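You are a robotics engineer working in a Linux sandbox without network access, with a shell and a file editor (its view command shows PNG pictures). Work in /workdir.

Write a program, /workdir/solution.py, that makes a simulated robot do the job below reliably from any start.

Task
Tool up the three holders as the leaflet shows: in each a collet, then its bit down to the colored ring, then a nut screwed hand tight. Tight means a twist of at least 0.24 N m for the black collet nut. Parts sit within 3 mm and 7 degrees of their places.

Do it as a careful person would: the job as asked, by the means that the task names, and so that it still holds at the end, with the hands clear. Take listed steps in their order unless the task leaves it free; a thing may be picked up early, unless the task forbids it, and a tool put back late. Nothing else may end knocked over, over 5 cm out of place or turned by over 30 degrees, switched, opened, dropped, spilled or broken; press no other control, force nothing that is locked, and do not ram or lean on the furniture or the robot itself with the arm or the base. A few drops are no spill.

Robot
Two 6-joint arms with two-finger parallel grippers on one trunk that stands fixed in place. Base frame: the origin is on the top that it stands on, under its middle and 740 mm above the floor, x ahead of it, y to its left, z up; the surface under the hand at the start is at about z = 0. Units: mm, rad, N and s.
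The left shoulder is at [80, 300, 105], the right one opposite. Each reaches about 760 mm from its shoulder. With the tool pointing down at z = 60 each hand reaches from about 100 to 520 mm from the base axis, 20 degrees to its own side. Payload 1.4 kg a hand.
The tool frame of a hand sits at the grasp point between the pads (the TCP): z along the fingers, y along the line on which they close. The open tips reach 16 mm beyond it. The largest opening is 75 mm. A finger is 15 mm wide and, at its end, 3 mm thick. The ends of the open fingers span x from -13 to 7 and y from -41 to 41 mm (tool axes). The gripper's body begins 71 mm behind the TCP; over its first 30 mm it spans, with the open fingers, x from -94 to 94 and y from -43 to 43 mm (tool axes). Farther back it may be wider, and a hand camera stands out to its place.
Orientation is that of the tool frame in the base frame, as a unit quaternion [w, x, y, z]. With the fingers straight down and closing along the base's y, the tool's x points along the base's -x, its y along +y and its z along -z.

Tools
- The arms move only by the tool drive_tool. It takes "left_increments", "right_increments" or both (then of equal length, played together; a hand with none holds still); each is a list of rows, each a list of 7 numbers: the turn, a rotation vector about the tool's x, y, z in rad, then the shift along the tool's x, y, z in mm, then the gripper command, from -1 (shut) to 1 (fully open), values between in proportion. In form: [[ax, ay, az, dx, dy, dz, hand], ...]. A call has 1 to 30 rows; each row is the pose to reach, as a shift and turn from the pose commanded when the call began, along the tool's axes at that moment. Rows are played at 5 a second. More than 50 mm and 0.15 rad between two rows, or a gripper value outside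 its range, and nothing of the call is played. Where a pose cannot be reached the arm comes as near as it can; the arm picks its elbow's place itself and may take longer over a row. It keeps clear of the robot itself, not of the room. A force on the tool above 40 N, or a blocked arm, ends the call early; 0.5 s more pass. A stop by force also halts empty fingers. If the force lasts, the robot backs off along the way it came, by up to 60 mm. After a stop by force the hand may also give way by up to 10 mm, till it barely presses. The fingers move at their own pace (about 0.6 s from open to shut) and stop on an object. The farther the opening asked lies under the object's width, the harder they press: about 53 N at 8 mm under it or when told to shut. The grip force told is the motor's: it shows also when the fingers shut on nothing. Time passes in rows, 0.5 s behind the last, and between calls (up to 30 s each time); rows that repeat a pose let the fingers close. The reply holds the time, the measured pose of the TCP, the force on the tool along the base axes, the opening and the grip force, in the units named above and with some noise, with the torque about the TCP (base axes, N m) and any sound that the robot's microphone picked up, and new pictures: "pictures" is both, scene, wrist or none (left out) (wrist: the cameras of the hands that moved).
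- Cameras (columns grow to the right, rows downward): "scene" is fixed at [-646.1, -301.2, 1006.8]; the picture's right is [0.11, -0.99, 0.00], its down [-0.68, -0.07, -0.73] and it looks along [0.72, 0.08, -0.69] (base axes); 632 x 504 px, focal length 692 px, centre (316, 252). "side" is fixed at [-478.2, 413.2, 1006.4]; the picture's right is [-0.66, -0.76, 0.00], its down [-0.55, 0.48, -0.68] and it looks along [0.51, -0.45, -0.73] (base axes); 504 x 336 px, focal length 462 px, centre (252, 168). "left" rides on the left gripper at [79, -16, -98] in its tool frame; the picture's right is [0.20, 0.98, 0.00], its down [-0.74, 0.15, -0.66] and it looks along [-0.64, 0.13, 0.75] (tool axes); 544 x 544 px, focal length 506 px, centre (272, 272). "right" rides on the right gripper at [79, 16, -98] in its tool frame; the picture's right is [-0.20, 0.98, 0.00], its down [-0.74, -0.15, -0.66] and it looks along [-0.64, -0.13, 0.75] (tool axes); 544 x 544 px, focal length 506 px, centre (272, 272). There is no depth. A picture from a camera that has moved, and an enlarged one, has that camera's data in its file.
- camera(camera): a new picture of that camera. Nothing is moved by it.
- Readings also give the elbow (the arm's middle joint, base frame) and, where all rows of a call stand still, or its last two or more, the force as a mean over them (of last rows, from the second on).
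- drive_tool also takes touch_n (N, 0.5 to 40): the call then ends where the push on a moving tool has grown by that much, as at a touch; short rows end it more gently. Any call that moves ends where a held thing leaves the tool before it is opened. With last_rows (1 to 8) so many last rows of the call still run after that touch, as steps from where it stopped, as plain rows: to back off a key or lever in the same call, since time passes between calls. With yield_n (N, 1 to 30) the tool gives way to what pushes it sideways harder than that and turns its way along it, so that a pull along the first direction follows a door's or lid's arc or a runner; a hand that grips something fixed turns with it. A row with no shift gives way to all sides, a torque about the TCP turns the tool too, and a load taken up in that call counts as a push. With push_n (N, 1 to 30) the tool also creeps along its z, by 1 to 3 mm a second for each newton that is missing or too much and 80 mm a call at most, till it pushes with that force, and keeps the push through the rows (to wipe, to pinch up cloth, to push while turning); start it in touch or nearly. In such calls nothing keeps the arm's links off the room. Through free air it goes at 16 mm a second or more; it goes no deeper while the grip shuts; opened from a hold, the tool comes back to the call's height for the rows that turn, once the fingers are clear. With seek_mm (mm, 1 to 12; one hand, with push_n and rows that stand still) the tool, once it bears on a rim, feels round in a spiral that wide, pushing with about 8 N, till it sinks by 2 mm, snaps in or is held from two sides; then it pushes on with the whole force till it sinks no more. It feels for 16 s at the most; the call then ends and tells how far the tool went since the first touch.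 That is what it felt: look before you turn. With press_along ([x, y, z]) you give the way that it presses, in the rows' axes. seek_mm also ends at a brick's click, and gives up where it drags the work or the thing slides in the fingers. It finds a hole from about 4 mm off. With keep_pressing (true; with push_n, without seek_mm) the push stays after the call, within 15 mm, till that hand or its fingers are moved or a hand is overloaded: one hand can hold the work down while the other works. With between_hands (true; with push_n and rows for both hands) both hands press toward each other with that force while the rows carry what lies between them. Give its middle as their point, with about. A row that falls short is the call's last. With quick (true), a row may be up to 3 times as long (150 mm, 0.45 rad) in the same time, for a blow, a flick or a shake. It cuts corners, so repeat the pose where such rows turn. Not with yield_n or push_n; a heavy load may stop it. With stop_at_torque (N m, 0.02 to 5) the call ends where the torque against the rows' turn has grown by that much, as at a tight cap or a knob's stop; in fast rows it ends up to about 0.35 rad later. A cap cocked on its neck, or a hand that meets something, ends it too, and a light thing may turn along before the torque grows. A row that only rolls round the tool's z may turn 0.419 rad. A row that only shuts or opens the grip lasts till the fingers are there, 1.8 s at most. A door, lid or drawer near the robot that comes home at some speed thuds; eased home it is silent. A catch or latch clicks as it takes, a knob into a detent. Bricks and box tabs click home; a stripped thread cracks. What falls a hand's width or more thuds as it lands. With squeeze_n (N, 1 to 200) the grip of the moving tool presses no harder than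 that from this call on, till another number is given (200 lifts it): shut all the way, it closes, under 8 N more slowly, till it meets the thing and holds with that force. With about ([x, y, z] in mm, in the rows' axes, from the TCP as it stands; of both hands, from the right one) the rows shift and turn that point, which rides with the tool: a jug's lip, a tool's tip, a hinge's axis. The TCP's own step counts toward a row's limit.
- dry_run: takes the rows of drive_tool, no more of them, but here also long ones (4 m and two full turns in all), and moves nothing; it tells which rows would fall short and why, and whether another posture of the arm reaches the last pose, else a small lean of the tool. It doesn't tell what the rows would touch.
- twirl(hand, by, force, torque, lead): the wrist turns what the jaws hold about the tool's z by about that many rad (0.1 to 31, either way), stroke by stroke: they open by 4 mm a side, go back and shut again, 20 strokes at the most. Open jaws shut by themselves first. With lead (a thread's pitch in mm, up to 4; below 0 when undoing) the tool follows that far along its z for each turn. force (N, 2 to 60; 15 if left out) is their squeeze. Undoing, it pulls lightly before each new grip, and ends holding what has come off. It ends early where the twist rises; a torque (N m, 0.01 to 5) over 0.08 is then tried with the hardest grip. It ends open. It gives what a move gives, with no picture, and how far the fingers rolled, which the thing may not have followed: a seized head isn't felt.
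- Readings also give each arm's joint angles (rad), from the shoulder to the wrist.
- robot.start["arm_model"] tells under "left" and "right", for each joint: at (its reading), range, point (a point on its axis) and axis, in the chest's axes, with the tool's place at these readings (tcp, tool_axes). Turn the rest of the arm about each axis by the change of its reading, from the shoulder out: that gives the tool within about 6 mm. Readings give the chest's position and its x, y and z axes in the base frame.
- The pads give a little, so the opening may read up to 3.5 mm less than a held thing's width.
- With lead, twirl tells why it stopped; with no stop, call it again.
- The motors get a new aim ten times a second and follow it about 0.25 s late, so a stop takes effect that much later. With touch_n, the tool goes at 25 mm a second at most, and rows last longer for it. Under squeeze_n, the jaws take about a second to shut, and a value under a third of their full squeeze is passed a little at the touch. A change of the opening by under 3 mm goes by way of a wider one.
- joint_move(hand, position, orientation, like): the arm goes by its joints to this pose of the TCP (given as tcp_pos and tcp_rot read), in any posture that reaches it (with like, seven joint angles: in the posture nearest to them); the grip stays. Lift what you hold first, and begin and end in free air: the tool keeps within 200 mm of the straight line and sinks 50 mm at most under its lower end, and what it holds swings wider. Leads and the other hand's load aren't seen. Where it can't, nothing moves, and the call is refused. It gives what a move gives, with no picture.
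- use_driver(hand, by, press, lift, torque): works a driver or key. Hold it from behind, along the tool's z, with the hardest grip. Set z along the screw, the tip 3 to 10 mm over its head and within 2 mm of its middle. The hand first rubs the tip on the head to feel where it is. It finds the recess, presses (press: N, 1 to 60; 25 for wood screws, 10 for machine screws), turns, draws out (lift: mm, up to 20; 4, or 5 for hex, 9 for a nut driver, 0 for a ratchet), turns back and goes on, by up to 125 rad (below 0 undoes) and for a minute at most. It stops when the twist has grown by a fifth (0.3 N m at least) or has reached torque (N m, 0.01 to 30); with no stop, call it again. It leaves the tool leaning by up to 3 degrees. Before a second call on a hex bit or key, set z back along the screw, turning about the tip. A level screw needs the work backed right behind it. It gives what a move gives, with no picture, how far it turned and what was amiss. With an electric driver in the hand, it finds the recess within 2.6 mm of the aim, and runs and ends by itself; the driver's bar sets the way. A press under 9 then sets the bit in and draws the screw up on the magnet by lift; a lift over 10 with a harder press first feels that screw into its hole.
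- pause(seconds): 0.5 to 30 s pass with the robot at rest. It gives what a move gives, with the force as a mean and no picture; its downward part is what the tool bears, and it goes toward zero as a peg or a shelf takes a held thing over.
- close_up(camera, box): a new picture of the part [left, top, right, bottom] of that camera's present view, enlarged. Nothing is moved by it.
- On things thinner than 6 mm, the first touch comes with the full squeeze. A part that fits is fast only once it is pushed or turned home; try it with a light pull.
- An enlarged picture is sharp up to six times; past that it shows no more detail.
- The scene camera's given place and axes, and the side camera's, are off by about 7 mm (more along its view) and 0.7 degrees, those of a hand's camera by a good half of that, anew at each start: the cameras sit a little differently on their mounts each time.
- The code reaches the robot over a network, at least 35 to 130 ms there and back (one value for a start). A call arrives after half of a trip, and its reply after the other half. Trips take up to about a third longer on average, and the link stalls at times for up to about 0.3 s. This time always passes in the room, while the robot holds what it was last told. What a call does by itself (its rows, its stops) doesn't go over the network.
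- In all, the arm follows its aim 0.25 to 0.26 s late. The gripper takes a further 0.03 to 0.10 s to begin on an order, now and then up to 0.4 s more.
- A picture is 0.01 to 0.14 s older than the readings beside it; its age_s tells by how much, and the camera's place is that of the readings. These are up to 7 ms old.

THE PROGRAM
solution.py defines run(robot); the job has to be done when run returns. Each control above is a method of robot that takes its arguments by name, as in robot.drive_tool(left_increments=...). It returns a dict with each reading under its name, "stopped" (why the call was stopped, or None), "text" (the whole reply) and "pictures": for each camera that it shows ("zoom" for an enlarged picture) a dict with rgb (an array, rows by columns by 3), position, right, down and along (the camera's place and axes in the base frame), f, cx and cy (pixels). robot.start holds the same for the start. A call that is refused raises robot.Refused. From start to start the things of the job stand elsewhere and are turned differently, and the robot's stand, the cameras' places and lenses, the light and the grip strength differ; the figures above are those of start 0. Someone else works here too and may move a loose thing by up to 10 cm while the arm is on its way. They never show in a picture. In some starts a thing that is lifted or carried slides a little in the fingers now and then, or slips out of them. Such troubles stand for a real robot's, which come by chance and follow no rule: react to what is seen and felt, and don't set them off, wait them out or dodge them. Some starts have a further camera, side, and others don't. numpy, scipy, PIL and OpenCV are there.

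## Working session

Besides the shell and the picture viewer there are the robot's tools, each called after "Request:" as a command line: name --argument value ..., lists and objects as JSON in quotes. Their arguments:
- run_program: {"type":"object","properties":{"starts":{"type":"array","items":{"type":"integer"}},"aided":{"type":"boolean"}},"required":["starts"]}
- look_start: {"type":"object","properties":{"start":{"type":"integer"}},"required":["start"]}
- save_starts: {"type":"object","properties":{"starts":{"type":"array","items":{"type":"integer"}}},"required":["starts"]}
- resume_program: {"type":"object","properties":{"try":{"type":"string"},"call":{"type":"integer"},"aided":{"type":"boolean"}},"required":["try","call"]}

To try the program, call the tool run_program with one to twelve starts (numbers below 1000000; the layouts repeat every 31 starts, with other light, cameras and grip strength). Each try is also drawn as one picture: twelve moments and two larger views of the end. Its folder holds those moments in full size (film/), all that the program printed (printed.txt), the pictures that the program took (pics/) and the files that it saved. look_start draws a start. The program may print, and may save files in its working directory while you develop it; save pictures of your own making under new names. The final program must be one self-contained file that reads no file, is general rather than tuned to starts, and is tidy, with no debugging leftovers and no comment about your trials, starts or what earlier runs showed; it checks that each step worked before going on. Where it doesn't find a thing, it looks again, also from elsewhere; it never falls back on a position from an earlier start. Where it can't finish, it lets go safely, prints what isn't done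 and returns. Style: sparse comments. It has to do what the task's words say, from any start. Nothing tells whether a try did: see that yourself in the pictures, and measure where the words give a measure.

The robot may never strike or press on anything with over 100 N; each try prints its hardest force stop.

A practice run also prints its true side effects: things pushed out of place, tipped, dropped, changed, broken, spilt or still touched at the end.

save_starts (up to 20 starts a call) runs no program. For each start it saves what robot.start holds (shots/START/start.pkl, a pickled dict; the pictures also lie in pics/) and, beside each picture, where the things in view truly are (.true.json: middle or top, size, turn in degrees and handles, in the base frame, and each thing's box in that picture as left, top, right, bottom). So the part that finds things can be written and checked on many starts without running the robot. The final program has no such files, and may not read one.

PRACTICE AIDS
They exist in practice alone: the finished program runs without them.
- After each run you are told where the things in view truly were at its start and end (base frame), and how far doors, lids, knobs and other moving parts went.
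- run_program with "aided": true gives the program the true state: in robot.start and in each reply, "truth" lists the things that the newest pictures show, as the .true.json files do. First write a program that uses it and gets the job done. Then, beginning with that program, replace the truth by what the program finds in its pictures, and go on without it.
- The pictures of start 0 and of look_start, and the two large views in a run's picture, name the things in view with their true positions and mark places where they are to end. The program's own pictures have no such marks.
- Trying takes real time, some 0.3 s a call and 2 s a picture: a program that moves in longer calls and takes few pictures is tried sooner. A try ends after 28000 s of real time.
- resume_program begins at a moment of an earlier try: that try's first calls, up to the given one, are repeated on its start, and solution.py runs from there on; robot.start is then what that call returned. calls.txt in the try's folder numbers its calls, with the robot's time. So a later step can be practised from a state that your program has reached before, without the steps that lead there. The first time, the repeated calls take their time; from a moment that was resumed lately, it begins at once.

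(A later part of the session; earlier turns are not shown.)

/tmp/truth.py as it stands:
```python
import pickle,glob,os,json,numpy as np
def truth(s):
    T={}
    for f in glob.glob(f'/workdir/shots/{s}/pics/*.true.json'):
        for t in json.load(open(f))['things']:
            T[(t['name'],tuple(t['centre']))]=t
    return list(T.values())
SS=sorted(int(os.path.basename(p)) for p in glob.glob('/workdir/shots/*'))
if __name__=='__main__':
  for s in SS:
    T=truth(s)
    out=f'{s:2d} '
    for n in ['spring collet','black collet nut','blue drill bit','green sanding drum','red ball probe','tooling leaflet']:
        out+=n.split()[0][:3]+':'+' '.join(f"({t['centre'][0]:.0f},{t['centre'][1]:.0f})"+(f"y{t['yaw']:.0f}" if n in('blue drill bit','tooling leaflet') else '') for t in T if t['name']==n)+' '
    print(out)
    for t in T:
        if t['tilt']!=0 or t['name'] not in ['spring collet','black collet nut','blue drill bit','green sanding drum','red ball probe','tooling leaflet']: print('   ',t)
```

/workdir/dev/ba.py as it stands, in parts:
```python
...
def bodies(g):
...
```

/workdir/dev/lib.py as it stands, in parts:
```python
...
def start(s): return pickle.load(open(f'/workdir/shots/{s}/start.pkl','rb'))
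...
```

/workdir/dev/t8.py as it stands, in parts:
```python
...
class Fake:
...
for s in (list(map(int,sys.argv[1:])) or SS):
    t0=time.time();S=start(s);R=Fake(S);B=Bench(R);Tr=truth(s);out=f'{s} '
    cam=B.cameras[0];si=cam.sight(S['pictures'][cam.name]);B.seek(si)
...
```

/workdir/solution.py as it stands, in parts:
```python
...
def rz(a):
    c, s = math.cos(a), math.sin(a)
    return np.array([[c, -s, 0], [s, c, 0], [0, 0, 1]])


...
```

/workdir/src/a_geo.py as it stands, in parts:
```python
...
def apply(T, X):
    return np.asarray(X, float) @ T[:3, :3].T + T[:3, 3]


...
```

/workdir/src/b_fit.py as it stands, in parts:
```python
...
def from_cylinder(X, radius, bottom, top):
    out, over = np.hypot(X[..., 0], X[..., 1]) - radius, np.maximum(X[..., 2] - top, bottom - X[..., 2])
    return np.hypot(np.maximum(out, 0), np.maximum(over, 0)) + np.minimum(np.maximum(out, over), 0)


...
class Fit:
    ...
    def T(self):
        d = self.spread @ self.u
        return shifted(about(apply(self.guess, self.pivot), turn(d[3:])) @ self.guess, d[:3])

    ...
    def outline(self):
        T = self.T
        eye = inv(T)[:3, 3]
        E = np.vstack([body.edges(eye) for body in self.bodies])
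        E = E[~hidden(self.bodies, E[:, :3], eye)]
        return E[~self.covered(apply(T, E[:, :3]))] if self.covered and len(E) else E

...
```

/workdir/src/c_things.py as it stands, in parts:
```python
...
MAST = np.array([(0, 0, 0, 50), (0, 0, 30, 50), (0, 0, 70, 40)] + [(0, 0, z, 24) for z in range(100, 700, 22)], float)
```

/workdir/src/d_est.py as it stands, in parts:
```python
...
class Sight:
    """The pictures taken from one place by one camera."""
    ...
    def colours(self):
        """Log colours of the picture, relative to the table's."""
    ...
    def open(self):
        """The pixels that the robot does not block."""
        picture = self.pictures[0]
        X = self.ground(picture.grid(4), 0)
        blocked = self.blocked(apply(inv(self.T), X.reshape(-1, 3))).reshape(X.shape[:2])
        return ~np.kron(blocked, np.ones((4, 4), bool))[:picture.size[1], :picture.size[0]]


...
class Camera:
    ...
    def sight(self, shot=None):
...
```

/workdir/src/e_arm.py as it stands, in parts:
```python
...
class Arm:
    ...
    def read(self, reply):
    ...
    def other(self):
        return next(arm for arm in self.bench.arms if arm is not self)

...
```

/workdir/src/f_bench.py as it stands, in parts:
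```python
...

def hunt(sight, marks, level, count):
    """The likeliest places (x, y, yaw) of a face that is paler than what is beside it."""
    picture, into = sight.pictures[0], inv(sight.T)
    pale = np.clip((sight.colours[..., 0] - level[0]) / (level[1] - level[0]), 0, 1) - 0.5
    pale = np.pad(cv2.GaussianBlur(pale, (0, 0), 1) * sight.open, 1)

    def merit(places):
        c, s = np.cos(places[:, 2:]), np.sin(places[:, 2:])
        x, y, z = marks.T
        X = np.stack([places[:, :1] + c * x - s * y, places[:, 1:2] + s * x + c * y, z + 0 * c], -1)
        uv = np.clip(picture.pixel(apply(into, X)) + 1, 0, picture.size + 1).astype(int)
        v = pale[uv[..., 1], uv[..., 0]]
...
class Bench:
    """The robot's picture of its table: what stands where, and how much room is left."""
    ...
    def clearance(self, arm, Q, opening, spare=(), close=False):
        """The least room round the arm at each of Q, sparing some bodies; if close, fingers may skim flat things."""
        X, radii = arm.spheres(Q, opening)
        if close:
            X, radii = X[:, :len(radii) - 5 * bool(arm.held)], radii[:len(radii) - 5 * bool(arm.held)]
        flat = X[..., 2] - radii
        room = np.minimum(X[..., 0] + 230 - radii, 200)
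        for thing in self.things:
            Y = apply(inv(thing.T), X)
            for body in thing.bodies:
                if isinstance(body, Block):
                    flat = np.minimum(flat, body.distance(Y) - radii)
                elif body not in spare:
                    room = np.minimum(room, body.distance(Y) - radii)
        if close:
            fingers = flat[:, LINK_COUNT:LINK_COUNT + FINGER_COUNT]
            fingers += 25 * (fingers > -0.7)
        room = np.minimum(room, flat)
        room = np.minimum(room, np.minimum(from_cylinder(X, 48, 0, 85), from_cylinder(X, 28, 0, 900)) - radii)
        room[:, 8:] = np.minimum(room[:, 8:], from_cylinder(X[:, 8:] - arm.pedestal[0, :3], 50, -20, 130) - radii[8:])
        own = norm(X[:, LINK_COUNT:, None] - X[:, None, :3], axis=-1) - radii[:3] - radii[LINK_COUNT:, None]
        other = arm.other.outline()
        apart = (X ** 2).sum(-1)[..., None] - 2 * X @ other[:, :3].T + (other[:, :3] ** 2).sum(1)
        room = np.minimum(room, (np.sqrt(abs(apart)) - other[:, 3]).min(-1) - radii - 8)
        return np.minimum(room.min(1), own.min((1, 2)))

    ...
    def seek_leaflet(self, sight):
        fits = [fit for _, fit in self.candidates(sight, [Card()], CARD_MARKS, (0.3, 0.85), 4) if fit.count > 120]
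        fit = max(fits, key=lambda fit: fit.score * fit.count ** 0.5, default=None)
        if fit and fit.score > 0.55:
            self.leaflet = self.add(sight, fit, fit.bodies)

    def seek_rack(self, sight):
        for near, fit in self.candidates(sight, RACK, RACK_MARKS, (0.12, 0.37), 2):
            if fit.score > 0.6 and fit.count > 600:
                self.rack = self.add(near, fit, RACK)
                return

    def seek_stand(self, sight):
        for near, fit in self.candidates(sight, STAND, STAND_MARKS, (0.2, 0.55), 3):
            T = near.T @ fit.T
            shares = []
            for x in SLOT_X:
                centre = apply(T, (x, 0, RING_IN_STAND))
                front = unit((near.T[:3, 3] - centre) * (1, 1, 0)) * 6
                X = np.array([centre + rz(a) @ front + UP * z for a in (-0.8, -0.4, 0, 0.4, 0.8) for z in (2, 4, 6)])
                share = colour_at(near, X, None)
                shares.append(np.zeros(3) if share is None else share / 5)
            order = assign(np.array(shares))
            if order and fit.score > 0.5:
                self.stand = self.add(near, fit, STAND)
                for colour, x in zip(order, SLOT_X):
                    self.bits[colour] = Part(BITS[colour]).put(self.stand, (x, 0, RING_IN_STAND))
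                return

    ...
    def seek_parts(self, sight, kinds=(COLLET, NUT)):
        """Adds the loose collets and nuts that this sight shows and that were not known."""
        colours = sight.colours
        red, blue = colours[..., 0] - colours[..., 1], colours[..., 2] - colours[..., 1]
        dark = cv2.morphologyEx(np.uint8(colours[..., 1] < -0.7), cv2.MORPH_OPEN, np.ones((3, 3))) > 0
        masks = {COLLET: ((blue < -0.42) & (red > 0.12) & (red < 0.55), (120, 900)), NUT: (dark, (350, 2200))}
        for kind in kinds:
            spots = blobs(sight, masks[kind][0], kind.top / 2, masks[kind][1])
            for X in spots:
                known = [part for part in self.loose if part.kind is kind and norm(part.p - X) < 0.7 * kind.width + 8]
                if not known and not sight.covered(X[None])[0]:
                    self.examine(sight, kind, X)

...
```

```bash
cd /workdir && python3 - <<'E'
s=open('src/c_things.py').read()
a=s.index('MAST = ')
s=s[:a]+'''MAST = np.array([(0, 0, 10, 54), (0, 0, 35, 52), (-8, 0, 70, 42), (-125, 0, 675, 80)]
                + [(12 - 0.315 * z, 0, z, 24) for z in range(100, 640, 22)], float)
'''
open('src/c_things.py','w').write(s)
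s=open('src/f_bench.py').read()
s=s.replace("        room = np.minimum(room, np.minimum(from_cylinder(X, 48, 0, 85), from_cylinder(X, 28, 0, 900)) - radii)\n","")
s=s.replace("other = arm.other.outline()\n","other = np.vstack([MAST, arm.other.outline()])\n")
s=s.replace('''def hunt(sight, marks, level, count):''','''def hunt(sight, marks, paleness, count):''')
s=s.replace("pale = np.clip((sight.colours[..., 0] - level[0]) / (level[1] - level[0]), 0, 1) - 0.5","pale = np.clip(sight.colours @ np.float32(paleness[:3]) + paleness[3], 0, 1) - 0.5")
s=s.replace("marks, level, count","marks, paleness, count")
s=s.replace("CARD_MARKS, (0.3, 0.85), 4","CARD_MARKS, (1.8, 0, 0, -0.55), 4").replace("RACK_MARKS, (0.12, 0.37), 2","RACK_MARKS, (7, 0, -5.5, -0.5), 2").replace("STAND_MARKS, (0.2, 0.55), 3","STAND_MARKS, (2.8, 0, 0, -0.55), 3")
s=s.replace("((blue < -0.42) & (red > 0.12) & (red < 0.55), (120, 900))","((blue < -0.36) & (red > 0.05) & (red < 0.55), (70, 900))")
open('src/f_bench.py','w').write(s)
s=open('dev/t8.py').read()
s=s.replace("ims=[]\n","""ims=[];_f=Sight.fit_near;SC=[]
def fn(self,bodies,T,pivot,sigma,but=None):
    F=_f(self,bodies,T,pivot,sigma,but);X=apply(self.T@F.T,pivot)
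    if len(bodies)==1 and not isinstance(bodies[0],Card):
        nm='nut' if bodies[0].section[0,0]>12 else 'collet';d=min([norm(np.array(t['centre'])-X) for t in Tr if t['name'].endswith(nm)]);SC.append((nm,d<45,F.score,F.count,s,X.round()))
    elif len(bodies)==1: SC.append(('leaf',norm(np.array([t for t in Tr if 'leaflet' in t['name']][0]['centre'])-X)<55,F.score,F.count,s,X.round()))
    else:
        b=[t for t in Tr if 'drill' in t['name']]
        if b:
            c=np.array(b[0]['centre'],float);c=c+(rz(math.radians(b[0]['yaw']))@(270,-50,0) if len(bodies)==4 else 0)
            SC.append(('rack' if len(bodies)==4 else 'stand',norm(c-X)<40,F.score,F.count,s,X.round()))
    return F
Sight.fit_near=fn
""").replace("t0=time.time();S=start(s);R=Fake(S);B=Bench(R);Tr=truth(s)","Tr=truth(s);t0=time.time();S=start(s);R=Fake(S);B=Bench(R)")
s+='''
for nm in('leaf','rack','stand','collet','nut'):
    g=sorted([(round(float(c[2]),2),c[3],c[4]) for c in SC if c[0]==nm and c[1]]);b=sorted([(round(float(c[2]),2),c[3],c[4],c[5][:2].tolist()) for c in SC if c[0]==nm and not c[1]])[::-1]
    print(nm,len(g),len(b),'true lowest',g[:14],'\\n    false highest',b[:8])
'''
open('dev/t8.py','w').write(s)
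E
cd dev; python3 t8.py | cut -c1-330
```

```text
0 leaf 13 -11 0.0 rack [ 250. -123.  -45.] no stand  c14 c14 c13 n15 n14 n14  zooms 11 2.3s
1 leaf 4 -11 -0.9 rack [ 422. -228.  -46.] stand [269.  -1. -46.] rbg c11 c11 c9 n11 n10  zooms 11 2.2s
3 leaf 3 3 -0.6 rack [ 381. -179.  135.] stand [226.  48. -45.] rbg c5 c6 c5 n5 n3  zooms 10 2.1s
5 NOLEAF no rack no stand   zooms 0 0.8s
6 leaf -0 -1 0.4 rack [ 377. -127.  135.] stand [223. 100. -45.] rbg c14 c15 c14 n17 n19  zooms 13 2.4s
7 leaf 0 4 -0.6 rack [ 449. -177.  -45.] stand [296.  50. -45.] rbg c8 c7 c9 n9 n9 n8  zooms 13 2.4s
8 leaf -9 -0 0.0 rack [ 442. -183.  135.] stand [288.  43. -45.] rbg c12 c10 c9 n12 n9  zooms 15 2.5s
9 leaf 12 20 0.0 no rack no stand  c21 c19 n24 n24 n22  zooms 11 2.6s
10 leaf 1 2 -1.0 no rack stand [194.  83. -46.] rbg c8 c4 n3 n3  zooms 12 2.8s
11 leaf -1 2 -0.3 rack [ 377. -181.  -45.] stand [223.  45. -45.] rbg c6 c5 c5 n8 n6 n8  zooms 10 2.6s
12 leaf -3 -1 -0.1 rack [497.  39.  -0.] no stand  c2 c2 n3  zooms 9 2.6s
13 leaf -25 -11 -0.2 rack [ 330. -161.  135.] no stand  c23 c20 c20 n20  zooms 10 2.7s
14 leaf 5 -2 0.8 rack [ 387. -115.  -45.] stand [231. 110. 135.] gbr c8 c6 c6 n7 n5 n7  zooms 9 2.7s
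15 leaf 1 6 -0.5 rack [ 455. -179.  -45.] stand [300.  48. 135.] gbr c7 c6 c5 n6 n6  zooms 13 2.9s
16 leaf 12 -4 -0.5 rack [509.  39.  -0.] stand [241.  89.  -0.] rbg c13 c11 c8 n11 n8 n10  zooms 13 2.6s
17 leaf 0 16 0.2 rack [ 311. -171.  136.] no stand  c14 c12 c12 n15  zooms 10 2.6s
18 leaf 12 -8 0.2 rack [ 430. -149.  -45.] no stand  n17 n16 n12  zooms 8 2.4s
19 leaf 13 7 0.5 rack [ 363. -146.  136.] stand [201.  80. 136.] gbr c12 c12 c15 n19  zooms 9 2.7s
20 leaf -23 16 -0.5 rack [ 362. -100.  -45.] stand [207. 126. -45.] rbg c22 c21 n27 n25 n23  zooms 9 2.7s
21 leaf -13 8 -0.3 rack [ 368. -103.  -45.] stand [213. 122. -45.] rbg c17 c15 c15 n19 n19 n17  zooms 11 2.4s
22 leaf 2 13 -0.1 rack [ 351. -210.  135.] stand [195.  16. 135.] gbr c10 c10 c10 n10 n10  zooms 12 2.7s
23 leaf -11 -11 -0.3 rack [ 374. -122.  -44.] no stand  c15 c11 c11 n16  zooms 8 2.2s
24 leaf -0 17 0.3 rack [ 457. -172.  136.] stand [299.  51. -44.] rbg c11 c11 c9 n17 n16 n13  zooms 12 2.7s
25 leaf 4 3 -0.1 rack [ 349. -144.  -45.] stand [195.  83. -45.] rbg c8 c6 c6  zooms 10 2.5s
26 leaf 5 7 -0.0 rack [ 350. -211.  -45.] stand [195.  15. -45.] rbg c9 c8 c8 n8 n8  zooms 9 2.5s
27 leaf 13 13 -0.3 rack [ 467. -174.  -45.] stand [311.  53. 135.] gbr c18 c17 n20  zooms 16 3.0s
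28 leaf -12 33 -0.9 rack [ 384. -174.  135.] stand [229.  53. -45.] rbg c11 c9 c12 n10  zooms 13 2.8s
29 leaf 19 -19 0.4 rack [ 319. -192.  135.] stand [163.  34. 135.] gbr c11 c11 c11 n14 n11 n12  zooms 12 2.8s
30 leaf -1 -1 0.5 rack [ 311. -184.  135.] stand [156.  41. -45.] rbg c1 c1 c1 n1 n1  zooms 6 2.6s
31 leaf 1 13 0.1 rack [243. -99. 135.] no stand  c13 c15 c13 n19  zooms 9 2.8s
32 leaf -15 2 -0.7 rack [ 404. -216.  -44.] stand [248.   8. -45.] rbg c14 c15 c12 n16 n14  zooms 8 2.7s
33 leaf -7 4 0.1 rack [ 411. -145.  -45.] stand [255.  79. 135.] gbr c9 c7 c9 n10 n10 n7  zooms 11 2.9s
35 leaf -30 20 -0.1 rack [360. -98. 136.] stand [204. 125. 135.] gbr c25 c22 c25 n25  zooms 11 2.7s
36 NOLEAF no rack no stand   zooms 0 1.0s
64 leaf 4 0 0.5 rack [ 421. -149.  -45.] no stand  c4 c4 c4 n3 n4  zooms 8 2.8s
66 leaf -2 -11 -0.3 rack [ 380. -123.  -45.] no stand  c8 c7 n11 n10 n10  zooms 11 2.8s
67 NOLEAF no rack no stand   zooms 0 0.9s
leaf 97 39 true lowest [(0.41, 411, 11), (0.46, 411, 24), (0.49, 366, 25), (0.52, 378, 19), (0.54, 397, 29), (0.57, 370, 25), (0.57, 406, 29), (0.58, 411, 9), (0.59, 349, 19), (0.59, 394, 15), (0.59, 411, 6), (0.6, 411, 6), (0.6, 411, 18), (0.6, 411, 28)] 
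    false highest [(0.81, 411, 30, [457.0, -27.0]), (0.76, 375, 13, [475.0, 67.0]), (0.74, 329, 23, [521.0, 73.0]), (0.71, 411, 18, [591.0, 52.0]), (0.7, 411, 66, [479.0, 26.0]), (0.67, 319, 0, [329.0, 86.0]), (0.66, 352, 32, [535.0, 14.0]), (0.66, 330, 8, [548.0, 101.0])]
rack 32 5 true lowest [(0.61, 1115, 22), (0.61, 1241, 25), (0.61, 1281, 19), (0.63, 1234, 28), (0.63, 1284, 35), (0.64, 1275, 17), (0.67, 1285, 15), (0.67, 1287, 12), (0.69, 1127, 13), (0.69, 1289, 0), (0.7, 1281, 16), (0.7, 1297, 23), (0.71, 1305, 3), (0.72, 1086, 32)] 
    false highest [(0.36, 893, 20, [427.0, 183.0]), (0.35, 729, 9, [438.0, 160.0]), (0.33, 497, 9, [411.0, 241.0]), (0.29, 642, 10, [647.0, -122.0]), (0.06, 1260, 10, [110.0, -501.0])]
stand 30 22 true lowest [(0.58, 157, 22), (0.59, 157, 15), (0.61, 157, 25), (0.67, 157, 32), (0.69, 157, 27), (0.7, 156, 10), (0.7, 157, 19), (0.71, 157, 28), (0.72, 157, 12), (0.73, 157, 6), (0.73, 157, 8), (0.73, 157, 9), (0.75, 157, 3), (0.75, 157, 26)] 
    false highest [(0.93, 29, 18, [606.0, -52.0]), (0.59, 157, 12, [234.0, -20.0]), (0.56, 157, 27, [248.0, -11.0]), (0.55, 108, 66, [383.0, 83.0]), (0.54, 64, 13, [350.0, 123.0]), (0.51, 157, 66, [431.0, 33.0]), (0.49, 157, 22, [127.0, -54.0]), (0.49, 157, 6, [159.0, 36.0])]
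collet 94 0 true lowest [(0.66, 69, 27), (0.72, 226, 13), (0.73, 226, 17), (0.73, 227, 3), (0.73, 240, 31), (0.75, 242, 19), (0.77, 242, 14), (0.78, 227, 35), (0.78, 228, 17), (0.78, 241, 25), (0.79, 224, 28), (0.79, 228, 25), (0.79, 238, 1), (0.8, 224, 33)] 
    false highest []
nut 83 98 true lowest [(0.27, 62, 11), (0.5, 171, 15), (0.52, 166, 35), (0.53, 167, 13), (0.54, 175, 25), (0.56, 166, 23), (0.57, 165, 35), (0.57, 171, 12), (0.57, 173, 28), (0.58, 167, 17), (0.59, 174, 28), (0.6, 126, 13), (0.6, 167, 17), (0.6, 167, 23)] 
    false highest [(0.57, 77, 28, [221.0, 478.0]), (0.55, 45, 6, [224.0, -277.0]), (0.54, 98, 15, [358.0, 451.0]), (0.54, 93, 22, [25.0, 387.0]), (0.5, 73, 7, [556.0, -384.0]), (0.5, 68, 22, [267.0, -363.0]), (0.48, 126, 7, [195.0, -675.0]), (0.48, 103, 26, [-67.0, -386.0])]
```

```bash
cd /workdir && ls && ls src dev && wc -l src/*.py && cat build.sh && cat src/a_geo.py src/b_fit.py
```

```text
__pycache__
build.sh
dev
pics
runs
shots
solution.py
src
start0
v
dev:
an1.py
an2.py
ba.py
ba2.py
dbg.py
e0.py
eng.py
f2.py
fing.py
k.py
kin0.py
lib.py
p1.py
plot.py
t1.py
t2.py
t3.py
t4.py
t5.py
t6.py
t7.py
t8.py
tile.py
x1.py
x2.py
x3.py
x4.py
x5.py
x6.py
x7.py

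src:
a_geo.py
b_fit.py
c_things.py
d_est.py
e_arm.py
f_bench.py
  137 src/a_geo.py
  247 src/b_fit.py
   97 src/c_things.py
  219 src/d_est.py
  195 src/e_arm.py
  214 src/f_bench.py
 1109 total
#!/bin/bash
# usage: build.sh [experiment.py]   (practice build with logging)
cd /workdir; cat src/[a-y]_*.py $1 dev/dbg.py > solution.py; python3 -m py_compile solution.py
"""Tools up three holders: a collet, then its bit, then a nut screwed hand tight."""
import itertools
import math
from collections import namedtuple
from functools import cached_property, partial

import cv2
import numpy as np
from numpy.linalg import inv, norm
from scipy.sparse.csgraph import dijkstra
from scipy.spatial.transform import Rotation

UP = np.array([0., 0., 1.])
RNG = np.random.default_rng(0)


class Trouble(Exception):
    """A step did not work."""


# ---------------------------------------------------------------- geometry

def rx(a):
    c, s = math.cos(a), math.sin(a)
    return np.array([[1, 0, 0], [0, c, -s], [0, s, c]])


def ry(a):
    c, s = math.cos(a), math.sin(a)
    return np.array([[c, 0, s], [0, 1, 0], [-s, 0, c]])


def rz(a):
    c, s = math.cos(a), math.sin(a)
    return np.array([[c, -s, 0], [s, c, 0], [0, 0, 1]])


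def turn(vector):
    return cv2.Rodrigues(np.asarray(vector, float))[0]


def rotvec(R):
    return Rotation.from_matrix(R).as_rotvec()


def pose(p=(0, 0, 0), R=np.eye(3)):
    T = np.eye(4)
    T[:3, :3], T[:3, 3] = R, p
    return T


def apply(T, X):
    return np.asarray(X, float) @ T[:3, :3].T + T[:3, 3]


def shifted(T, d):
    return pose(T[:3, 3] + d, T[:3, :3])


def about(centre, R):
    return pose(centre - R @ centre, R)


def unit(v):
    return v / np.maximum(norm(v, axis=-1, keepdims=True), 1e-9)


def wrap(a):
    return (a + math.pi) % (2 * math.pi) - math.pi


def between(a, b):
    """The least rotation that takes direction a to direction b."""
    axis = np.cross(a, b)
    return turn(unit(axis) * math.atan2(norm(axis), a @ b))


def downward(yaw, tilt):
    """Fingers down, then tipped forward by tilt."""
    return rz(yaw) @ ry(math.pi - tilt)


LOW = np.array([-2.583, -1.536, 0.035, -1.536, 0.035, -2.059])
HIGH = np.array([3.019, 2.059, 3.054, 1.536, 3.107, 2.059])
LINKS = np.array([(60, 0, 105), (20, 0, 0), (0, 0, 264), (245, 0, 60), (73.95, 0, 0), (0, 0, 0)])
AXES = [2, 1, 1, 1, 2, 0]
FLANGE = pose((166.33, 0, -44), ry(math.pi / 2))


def senses(side):
    return np.array([side, 1, 1, 1, -side, side])


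def chain(side, q):
    """Frames of the six joints and of the tool; side is 1 for the right arm, -1 for the left."""
    angles = np.moveaxis((q - np.array([0, 0, 1, 0, 1, 0]) * math.pi / 2) * senses(side), -1, 0)
    frames, T = [], pose((0, -300 * side, 0))
    for link, axis, c, s in zip(LINKS, AXES, np.cos(angles), np.sin(angles)):
        step = np.tile(pose(link), c.shape + (1, 1))
        i, j = (axis + 1) % 3, (axis + 2) % 3
        step[..., i, i], step[..., i, j], step[..., j, i], step[..., j, j] = c, -s, s, c
        T = T @ step
        frames.append(T)
    return frames + [T @ FLANGE]


def forward(side, q):
    return chain(side, q)[-1]


def inverse(side, T, margin=0.03):
    R = T[:3, :3]
    w = apply(T, (-44, 0, -166.33)) - (60, -300 * side, 105)
    heading = math.atan2(w[1], w[0])
    B = rz(-heading) @ R
    pitch, swing = math.atan2(-B[2, 2], B[0, 2]), math.asin(min(1, max(-1, B[1, 2])))
    u = math.hypot(w[0], w[1]) - 73.95 * math.cos(pitch) - 20
    v = w[2] + 73.95 * math.sin(pitch)
    fore = math.hypot(245, 60)
    c = (u * u + v * v - 264 ** 2 - fore ** 2) / (2 * 264 * fore)
    if abs(c) > 0.985:
        return None
    bend = math.acos(c)
    q2 = math.atan2(u, v) - math.atan2(fore * math.sin(bend), 264 + fore * c)
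    q3 = bend + math.atan2(60, 245)
    C = (ry(pitch) @ rz(swing)).T @ B @ ry(-math.pi / 2)
    q = np.array([side * heading, q2, q3, pitch - q2 - q3 + math.pi / 2,
                  math.pi / 2 - side * swing, side * math.atan2(C[2, 1], C[1, 1])])
    return q if np.all((q > LOW + margin) & (q < HIGH - margin)) else None


def jacobian(side, q, point=None):
    F = chain(side, q)
    point = F[6][:3, 3] if point is None else point
    axes = np.array([f[:3, axis] for f, axis in zip(F, AXES)]) * senses(side)[:, None]
    return np.vstack([np.cross(axes, [point - f[:3, 3] for f in F[:6]]).T, axes.T])


# ---------------------------------------------------------------- fitting outlines to pictures

def segment(a, b, step):
    a, b = np.array(a, float), np.array(b, float)
    n = max(3, round(norm(b - a) / step))
    return np.hstack([a + (np.arange(n)[:, None] + 0.5) / n * (b - a), np.tile(unit(b - a), (n, 1))])


def from_cylinder(X, radius, bottom, top):
    out, over = np.hypot(X[..., 0], X[..., 1]) - radius, np.maximum(X[..., 2] - top, bottom - X[..., 2])
    return np.hypot(np.maximum(out, 0), np.maximum(over, 0)) + np.minimum(np.maximum(out, over), 0)


class Lathe:
    """A turned body: its section as (r, z), and which corners and walls of it show as edges."""

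    def __init__(self, section, rings, walls=(), at=(0, 0, 0)):
        self.section, self.rings, self.walls = np.array(section, float), rings, walls
        self.at = np.array(at, float)
        corners = self.section + np.where(self.section[:, :1] == 0, (-1, 26), (0, 26))
        solid = cv2.fillPoly(np.zeros((550, 150), np.uint8), [np.int32(corners * 80)], 1, shift=4)
        self.solid = cv2.erode(solid, np.ones((3, 3), np.uint8)) > 0

    def edges(self, eye):
        out = []
        for r, z in self.section[self.rings]:
            a = np.linspace(0, 2 * math.pi, int(24 + 2 * r), endpoint=False)
            c, s = np.cos(a), np.sin(a)
            out.append(np.c_[r * c, r * s, z + 0 * a, -s, c, 0 * a])
        e = eye - self.at
        for (r0, z0), (r1, z1) in (self.section[i:i + 2] for i in self.walls):
            half = math.acos(np.clip((r0 + (r1 - r0) / (z1 - z0) * (e[2] - z0)) / norm(e[:2]), -1, 1))
            for a in math.atan2(e[1], e[0]) + np.array([-half, half]):
                out.append(segment(rz(a) @ (r0, 0, z0), rz(a) @ (r1, 0, z1), 2))
        return np.vstack(out) + np.r_[self.at, 0, 0, 0]

    def holds(self, X):
        X = X - self.at
        r, z = np.hypot(X[..., 0], X[..., 1]) * 5 + 0.5, X[..., 2] * 5 + 130.5
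        return self.solid[np.clip(z, 0, 549).astype(int), np.minimum(r, 149).astype(int)]

    def distance(self, X):
        return from_cylinder(X - self.at, self.section[:, 0].max(), self.section[:, 1].min(), self.section[:, 1].max())


class Block:
    def __init__(self, length, width, height):
        self.half = np.array([length, width, height]) / 2

    def edges(self, eye):
        x, y, h = self.half
        return np.vstack([line for z in (0, 2 * h) for s in (-1, 1) for line in (
            segment((5 - x, s * y, z), (x - 5, s * y, z), 5), segment((s * x, 4 - y, z), (s * x, y - 4, z), 5))])

    def holds(self, X):
        return (abs(X - UP * self.half) < self.half - 0.15).all(-1)

    def distance(self, X):
        d = abs(X - UP * self.half) - self.half
        return norm(np.maximum(d, 0), axis=-1) + np.minimum(d.max(-1), 0)


class Wire:
    """Edges that always show, as runs of points."""

    def __init__(self, runs, step):
        self.points = np.vstack([segment(a, b, step) for run in runs for a, b in zip(run, run[1:])])

    def edges(self, eye):
        return self.points

    def holds(self, X):
        return np.zeros(X.shape[:-1], bool)


class Card(Wire):
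    """The leaflet: a sheet of six panels that leans back over its foot."""

    FACE = pose((0, -96, 7), rx(-math.pi / 6))

    def __init__(self):
        runs = [[(-210, 0, -3), (210, 0, -3), (210, 0, 297), (-210, 0, 297), (-210, 0, -3)]]
        runs += [[(-202.5, 0, v), (202.5, 0, v)] for v in (7, 135, 265)]
        runs += [[(x, 0, 7), (x, 0, 265)] for x in (-202.5, -66.5, 66.5, 202.5)]
        super().__init__([apply(self.FACE, run) for run in runs], 9)

    def holds(self, X):
        return self.distance(X) < -6

    def distance(self, X):
        x, y, z = np.moveaxis(X, -1, 0)
        section = np.maximum.reduce([-apply(inv(self.FACE), X)[..., 1], z - 265, y + z / 6 - 99, -101 - y])
        ends = abs(x) - 210
        return np.hypot(np.maximum(section, 0), np.maximum(ends, 0)) + np.minimum(np.maximum(section, ends), 0) - 4


def hidden(bodies, X, eye, reach=130):
    rays = X[:, None] + unit(eye - X)[:, None] * np.geomspace(0.4, reach, 56)[:, None]
    return np.any([body.holds(rays).any(1) for body in bodies], axis=0)


class Picture:
    def __init__(self, shot):
        self.rgb, self.f, self.centre = shot['rgb'], shot['f'], np.array([shot['cx'], shot['cy']])
        self.size = np.array(self.rgb.shape[1::-1])
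        u, _, v = np.linalg.svd(np.array([shot['right'], shot['down'], shot['along']], float).T)
        self.pose = pose(shot['position'], u @ v)

    def pixel(self, Y):
        return self.centre + self.f * Y[..., :2] / np.maximum(Y[..., 2:], 1)

    def ray(self, uv):
        xy = (np.asarray(uv) - self.centre) / self.f
        return unit(np.concatenate([xy, np.ones_like(xy[..., :1])], -1))

    def grid(self, step):
        return np.stack(np.meshgrid(*(np.arange(0, n, step) + step / 2 for n in self.size)), -1)

    def shows(self, Y, border=4):
        uv = self.pixel(Y)
        return (Y[..., 2] > 30) & ((uv > border) & (uv < self.size - border)).all(-1)

    @cached_property
    def tone(self):
        return cv2.GaussianBlur(np.sqrt(self.rgb.astype(np.float32) + 8), (0, 0), 1.0)

    @cached_property
    def gradient(self):
        gx, gy = cv2.Sobel(self.tone, -1, 1, 0) / 8, cv2.Sobel(self.tone, -1, 0, 1) / 8
        g = np.sqrt(((gx + 1j * gy) ** 2).sum(2))
        return g, np.median(abs(g))

    @cached_property
    def edge_distance(self):
        """For each of eight directions, how far it is to an edge that faces that way."""
        g, noise = self.gradient
        gx, gy = (np.int16(np.clip(part * 50 / noise, -2e4, 2e4)) for part in (g.real, g.imag))
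        edge = cv2.Canny(gx, gy, 130, 220, L2gradient=True) > 0
        facing = np.angle(g) * 8 / math.pi
        return np.array([cv2.distanceTransform(np.uint8(~edge | (abs((facing - k + 4) % 8 - 4) > 1)), cv2.DIST_L2, 3)
                         for k in range(8)])

    def nearest_edge(self, uv, normal, reach):
        """Offset along each normal to the likeliest edge, and that edge's weight from 0 to 1."""
        t = np.arange(-reach - 1, reach + 1.01, 0.5)
        profile = 0
        for k in (-1.5, 0, 1.5):
            at = np.float32(uv[:, None] + t[:, None] * normal[:, None] + k * normal[:, None, ::-1] * (1, -1) - 0.5)
            profile = profile + cv2.remap(self.tone, at, None, cv2.INTER_LINEAR, borderMode=cv2.BORDER_REPLICATE) / 3
        g = norm(profile[:, 2:] - profile[:, :-2], axis=2) / self.gradient[1]
        a, b, c, t = g[:, :-2], g[:, 1:-1], g[:, 2:], t[2:-2]
        merit = ((b >= a) & (b > c)) * np.minimum(b, 7 + 0.1 * b) * np.exp(-(t / reach) ** 2)
        i = np.arange(len(uv)), merit.argmax(1)
        offset = t[i[1]] + 0.25 * (a[i] - c[i]) / np.minimum(a[i] - 2 * b[i] + c[i], -1e-6)
        return offset, np.where(merit[i] > 0, np.clip((b[i] - 1.5) / 3, 0, 1), 0)


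class Fit:
    """The pose T of bodies in a camera's frame, found from their edges.

    spread maps six standard normal numbers to a shift and a turn about pivot, away from the guess."""

    def __init__(self, bodies, guess, pivot, spread, covered=None):
        self.bodies, self.guess, self.spread, self.covered = bodies, guess, spread, covered
        self.pivot, self.u = np.array(pivot, float), np.zeros(6)
        self.score, self.count, self.sureness = 0., 0, np.zeros((6, 6))

    @property
    def T(self):
        d = self.spread @ self.u
        return shifted(about(apply(self.guess, self.pivot), turn(d[3:])) @ self.guess, d[:3])

    @property
    def covariance(self):
        return self.spread @ inv(self.sureness / 9 + 0.01 * np.eye(6)) @ self.spread.T

    def outline(self):
        T = self.T
        eye = inv(T)[:3, 3]
        E = np.vstack([body.edges(eye) for body in self.bodies])
        E = E[~hidden(self.bodies, E[:, :3], eye)]
        return E[~self.covered(apply(T, E[:, :3]))] if self.covered and len(E) else E

    def project(self, picture, E):
        """Pixels, image normals and pixel motion per u of the points that the picture shows."""
        T = self.T
        Y = apply(T, E[:, :3])
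        keep = picture.shows(Y)
        Y = Y[keep]
        uv = picture.pixel(Y)
        normal = unit(picture.pixel(Y + 0.05 * E[keep, 3:] @ T[:3, :3].T) - uv)[:, ::-1] * (1, -1)
        moves = self.spread[:3].T + np.cross(self.spread[3:].T, (Y - apply(T, self.pivot))[:, None])
        J = picture.f / Y[:, None, 2:] * (moves[..., :2] - (Y[:, :2] / Y[:, 2:])[:, None] * moves[..., 2:])
        return uv, normal, J

    def search(self, picture, tries=3000):
        uv, normal, J = self.project(picture, self.outline())
        if len(uv) < 15:
            return self
        pick = RNG.permutation(len(uv))[:260]
        uv, J = np.float32(uv[pick].ravel()), np.float32(J[pick].transpose(1, 0, 2).reshape(6, -1))
        w, h = picture.size
        layer = np.round(np.arctan2(normal[pick, 1], normal[pick, 0]) * 8 / math.pi).astype(int) % 8 * w * h
        table = picture.edge_distance.ravel()

        def cost(U, cap):
            at = (uv + np.float32(U - self.u) @ J).astype(np.int32)
            d = table[layer + np.clip(at[:, 1::2], 0, h - 1) * w + np.clip(at[:, ::2], 0, w - 1)]
            return np.minimum(d, cap).mean(1) / cap + 0.002 * (U ** 2).sum(1)

        U = np.vstack([self.u, RNG.normal(size=(tries, 6)) * 1.3])
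        U = U[np.argsort(np.concatenate([cost(part, 9) for part in np.array_split(U, 8)]))[:160]]
        for cap, rounds in ((7, 20), (4, 30), (2.5, 30)):
            costs = cost(U, cap)
            for _ in range(rounds):
                a, b, c = (U[RNG.permutation(len(U))] for _ in range(3))
                near = norm((U[:, None] - U[np.argsort(costs)[:24]]) * norm(J, axis=1), axis=2).argmin(1)
                base = np.where(RNG.random((len(U), 1)) < 0.5, U[np.argsort(costs)[near]], c)
                trial = base + (a - b) * RNG.uniform(0, 0.9, (len(U), 1)) ** 2
                new = cost(trial, cap)
                U, costs = np.where((new < costs)[:, None], trial, U), np.minimum(new, costs)
        self.u = U[costs.argmin()]
        return self

    def refine(self, pictures, reaches=(4, 3, 2.5, 2)):
        for reach in reaches:
            E = self.outline()
            A, offset, weight = [], [], []
            for picture in pictures:
                uv, normal, J = self.project(picture, E)
                if len(uv):
                    d, w = picture.nearest_edge(uv, normal, reach)
                    A.append((J * normal[:, None]).sum(2)), offset.append(d), weight.append(w)
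            if not A:
                self.score, self.count = 0., 0
                break
            A, offset, weight = np.vstack(A), np.concatenate(offset), np.concatenate(weight)
            step = np.zeros(6)
            for scale in reach * np.array([1, 0.7, 0.5, 0.4, 0.35, 0.35]):
                w = weight / (1 + ((A @ step - offset) / scale) ** 2) ** 2
                self.sureness = A.T @ (A * w[:, None])
                step = np.linalg.solve(self.sureness + 2 * np.eye(6), A.T @ (w * offset) - 2 * self.u)
            self.u = self.u + step
            self.score, self.count = np.mean(weight * (abs(A @ step - offset) < 1.2)), len(offset)
        return self
```

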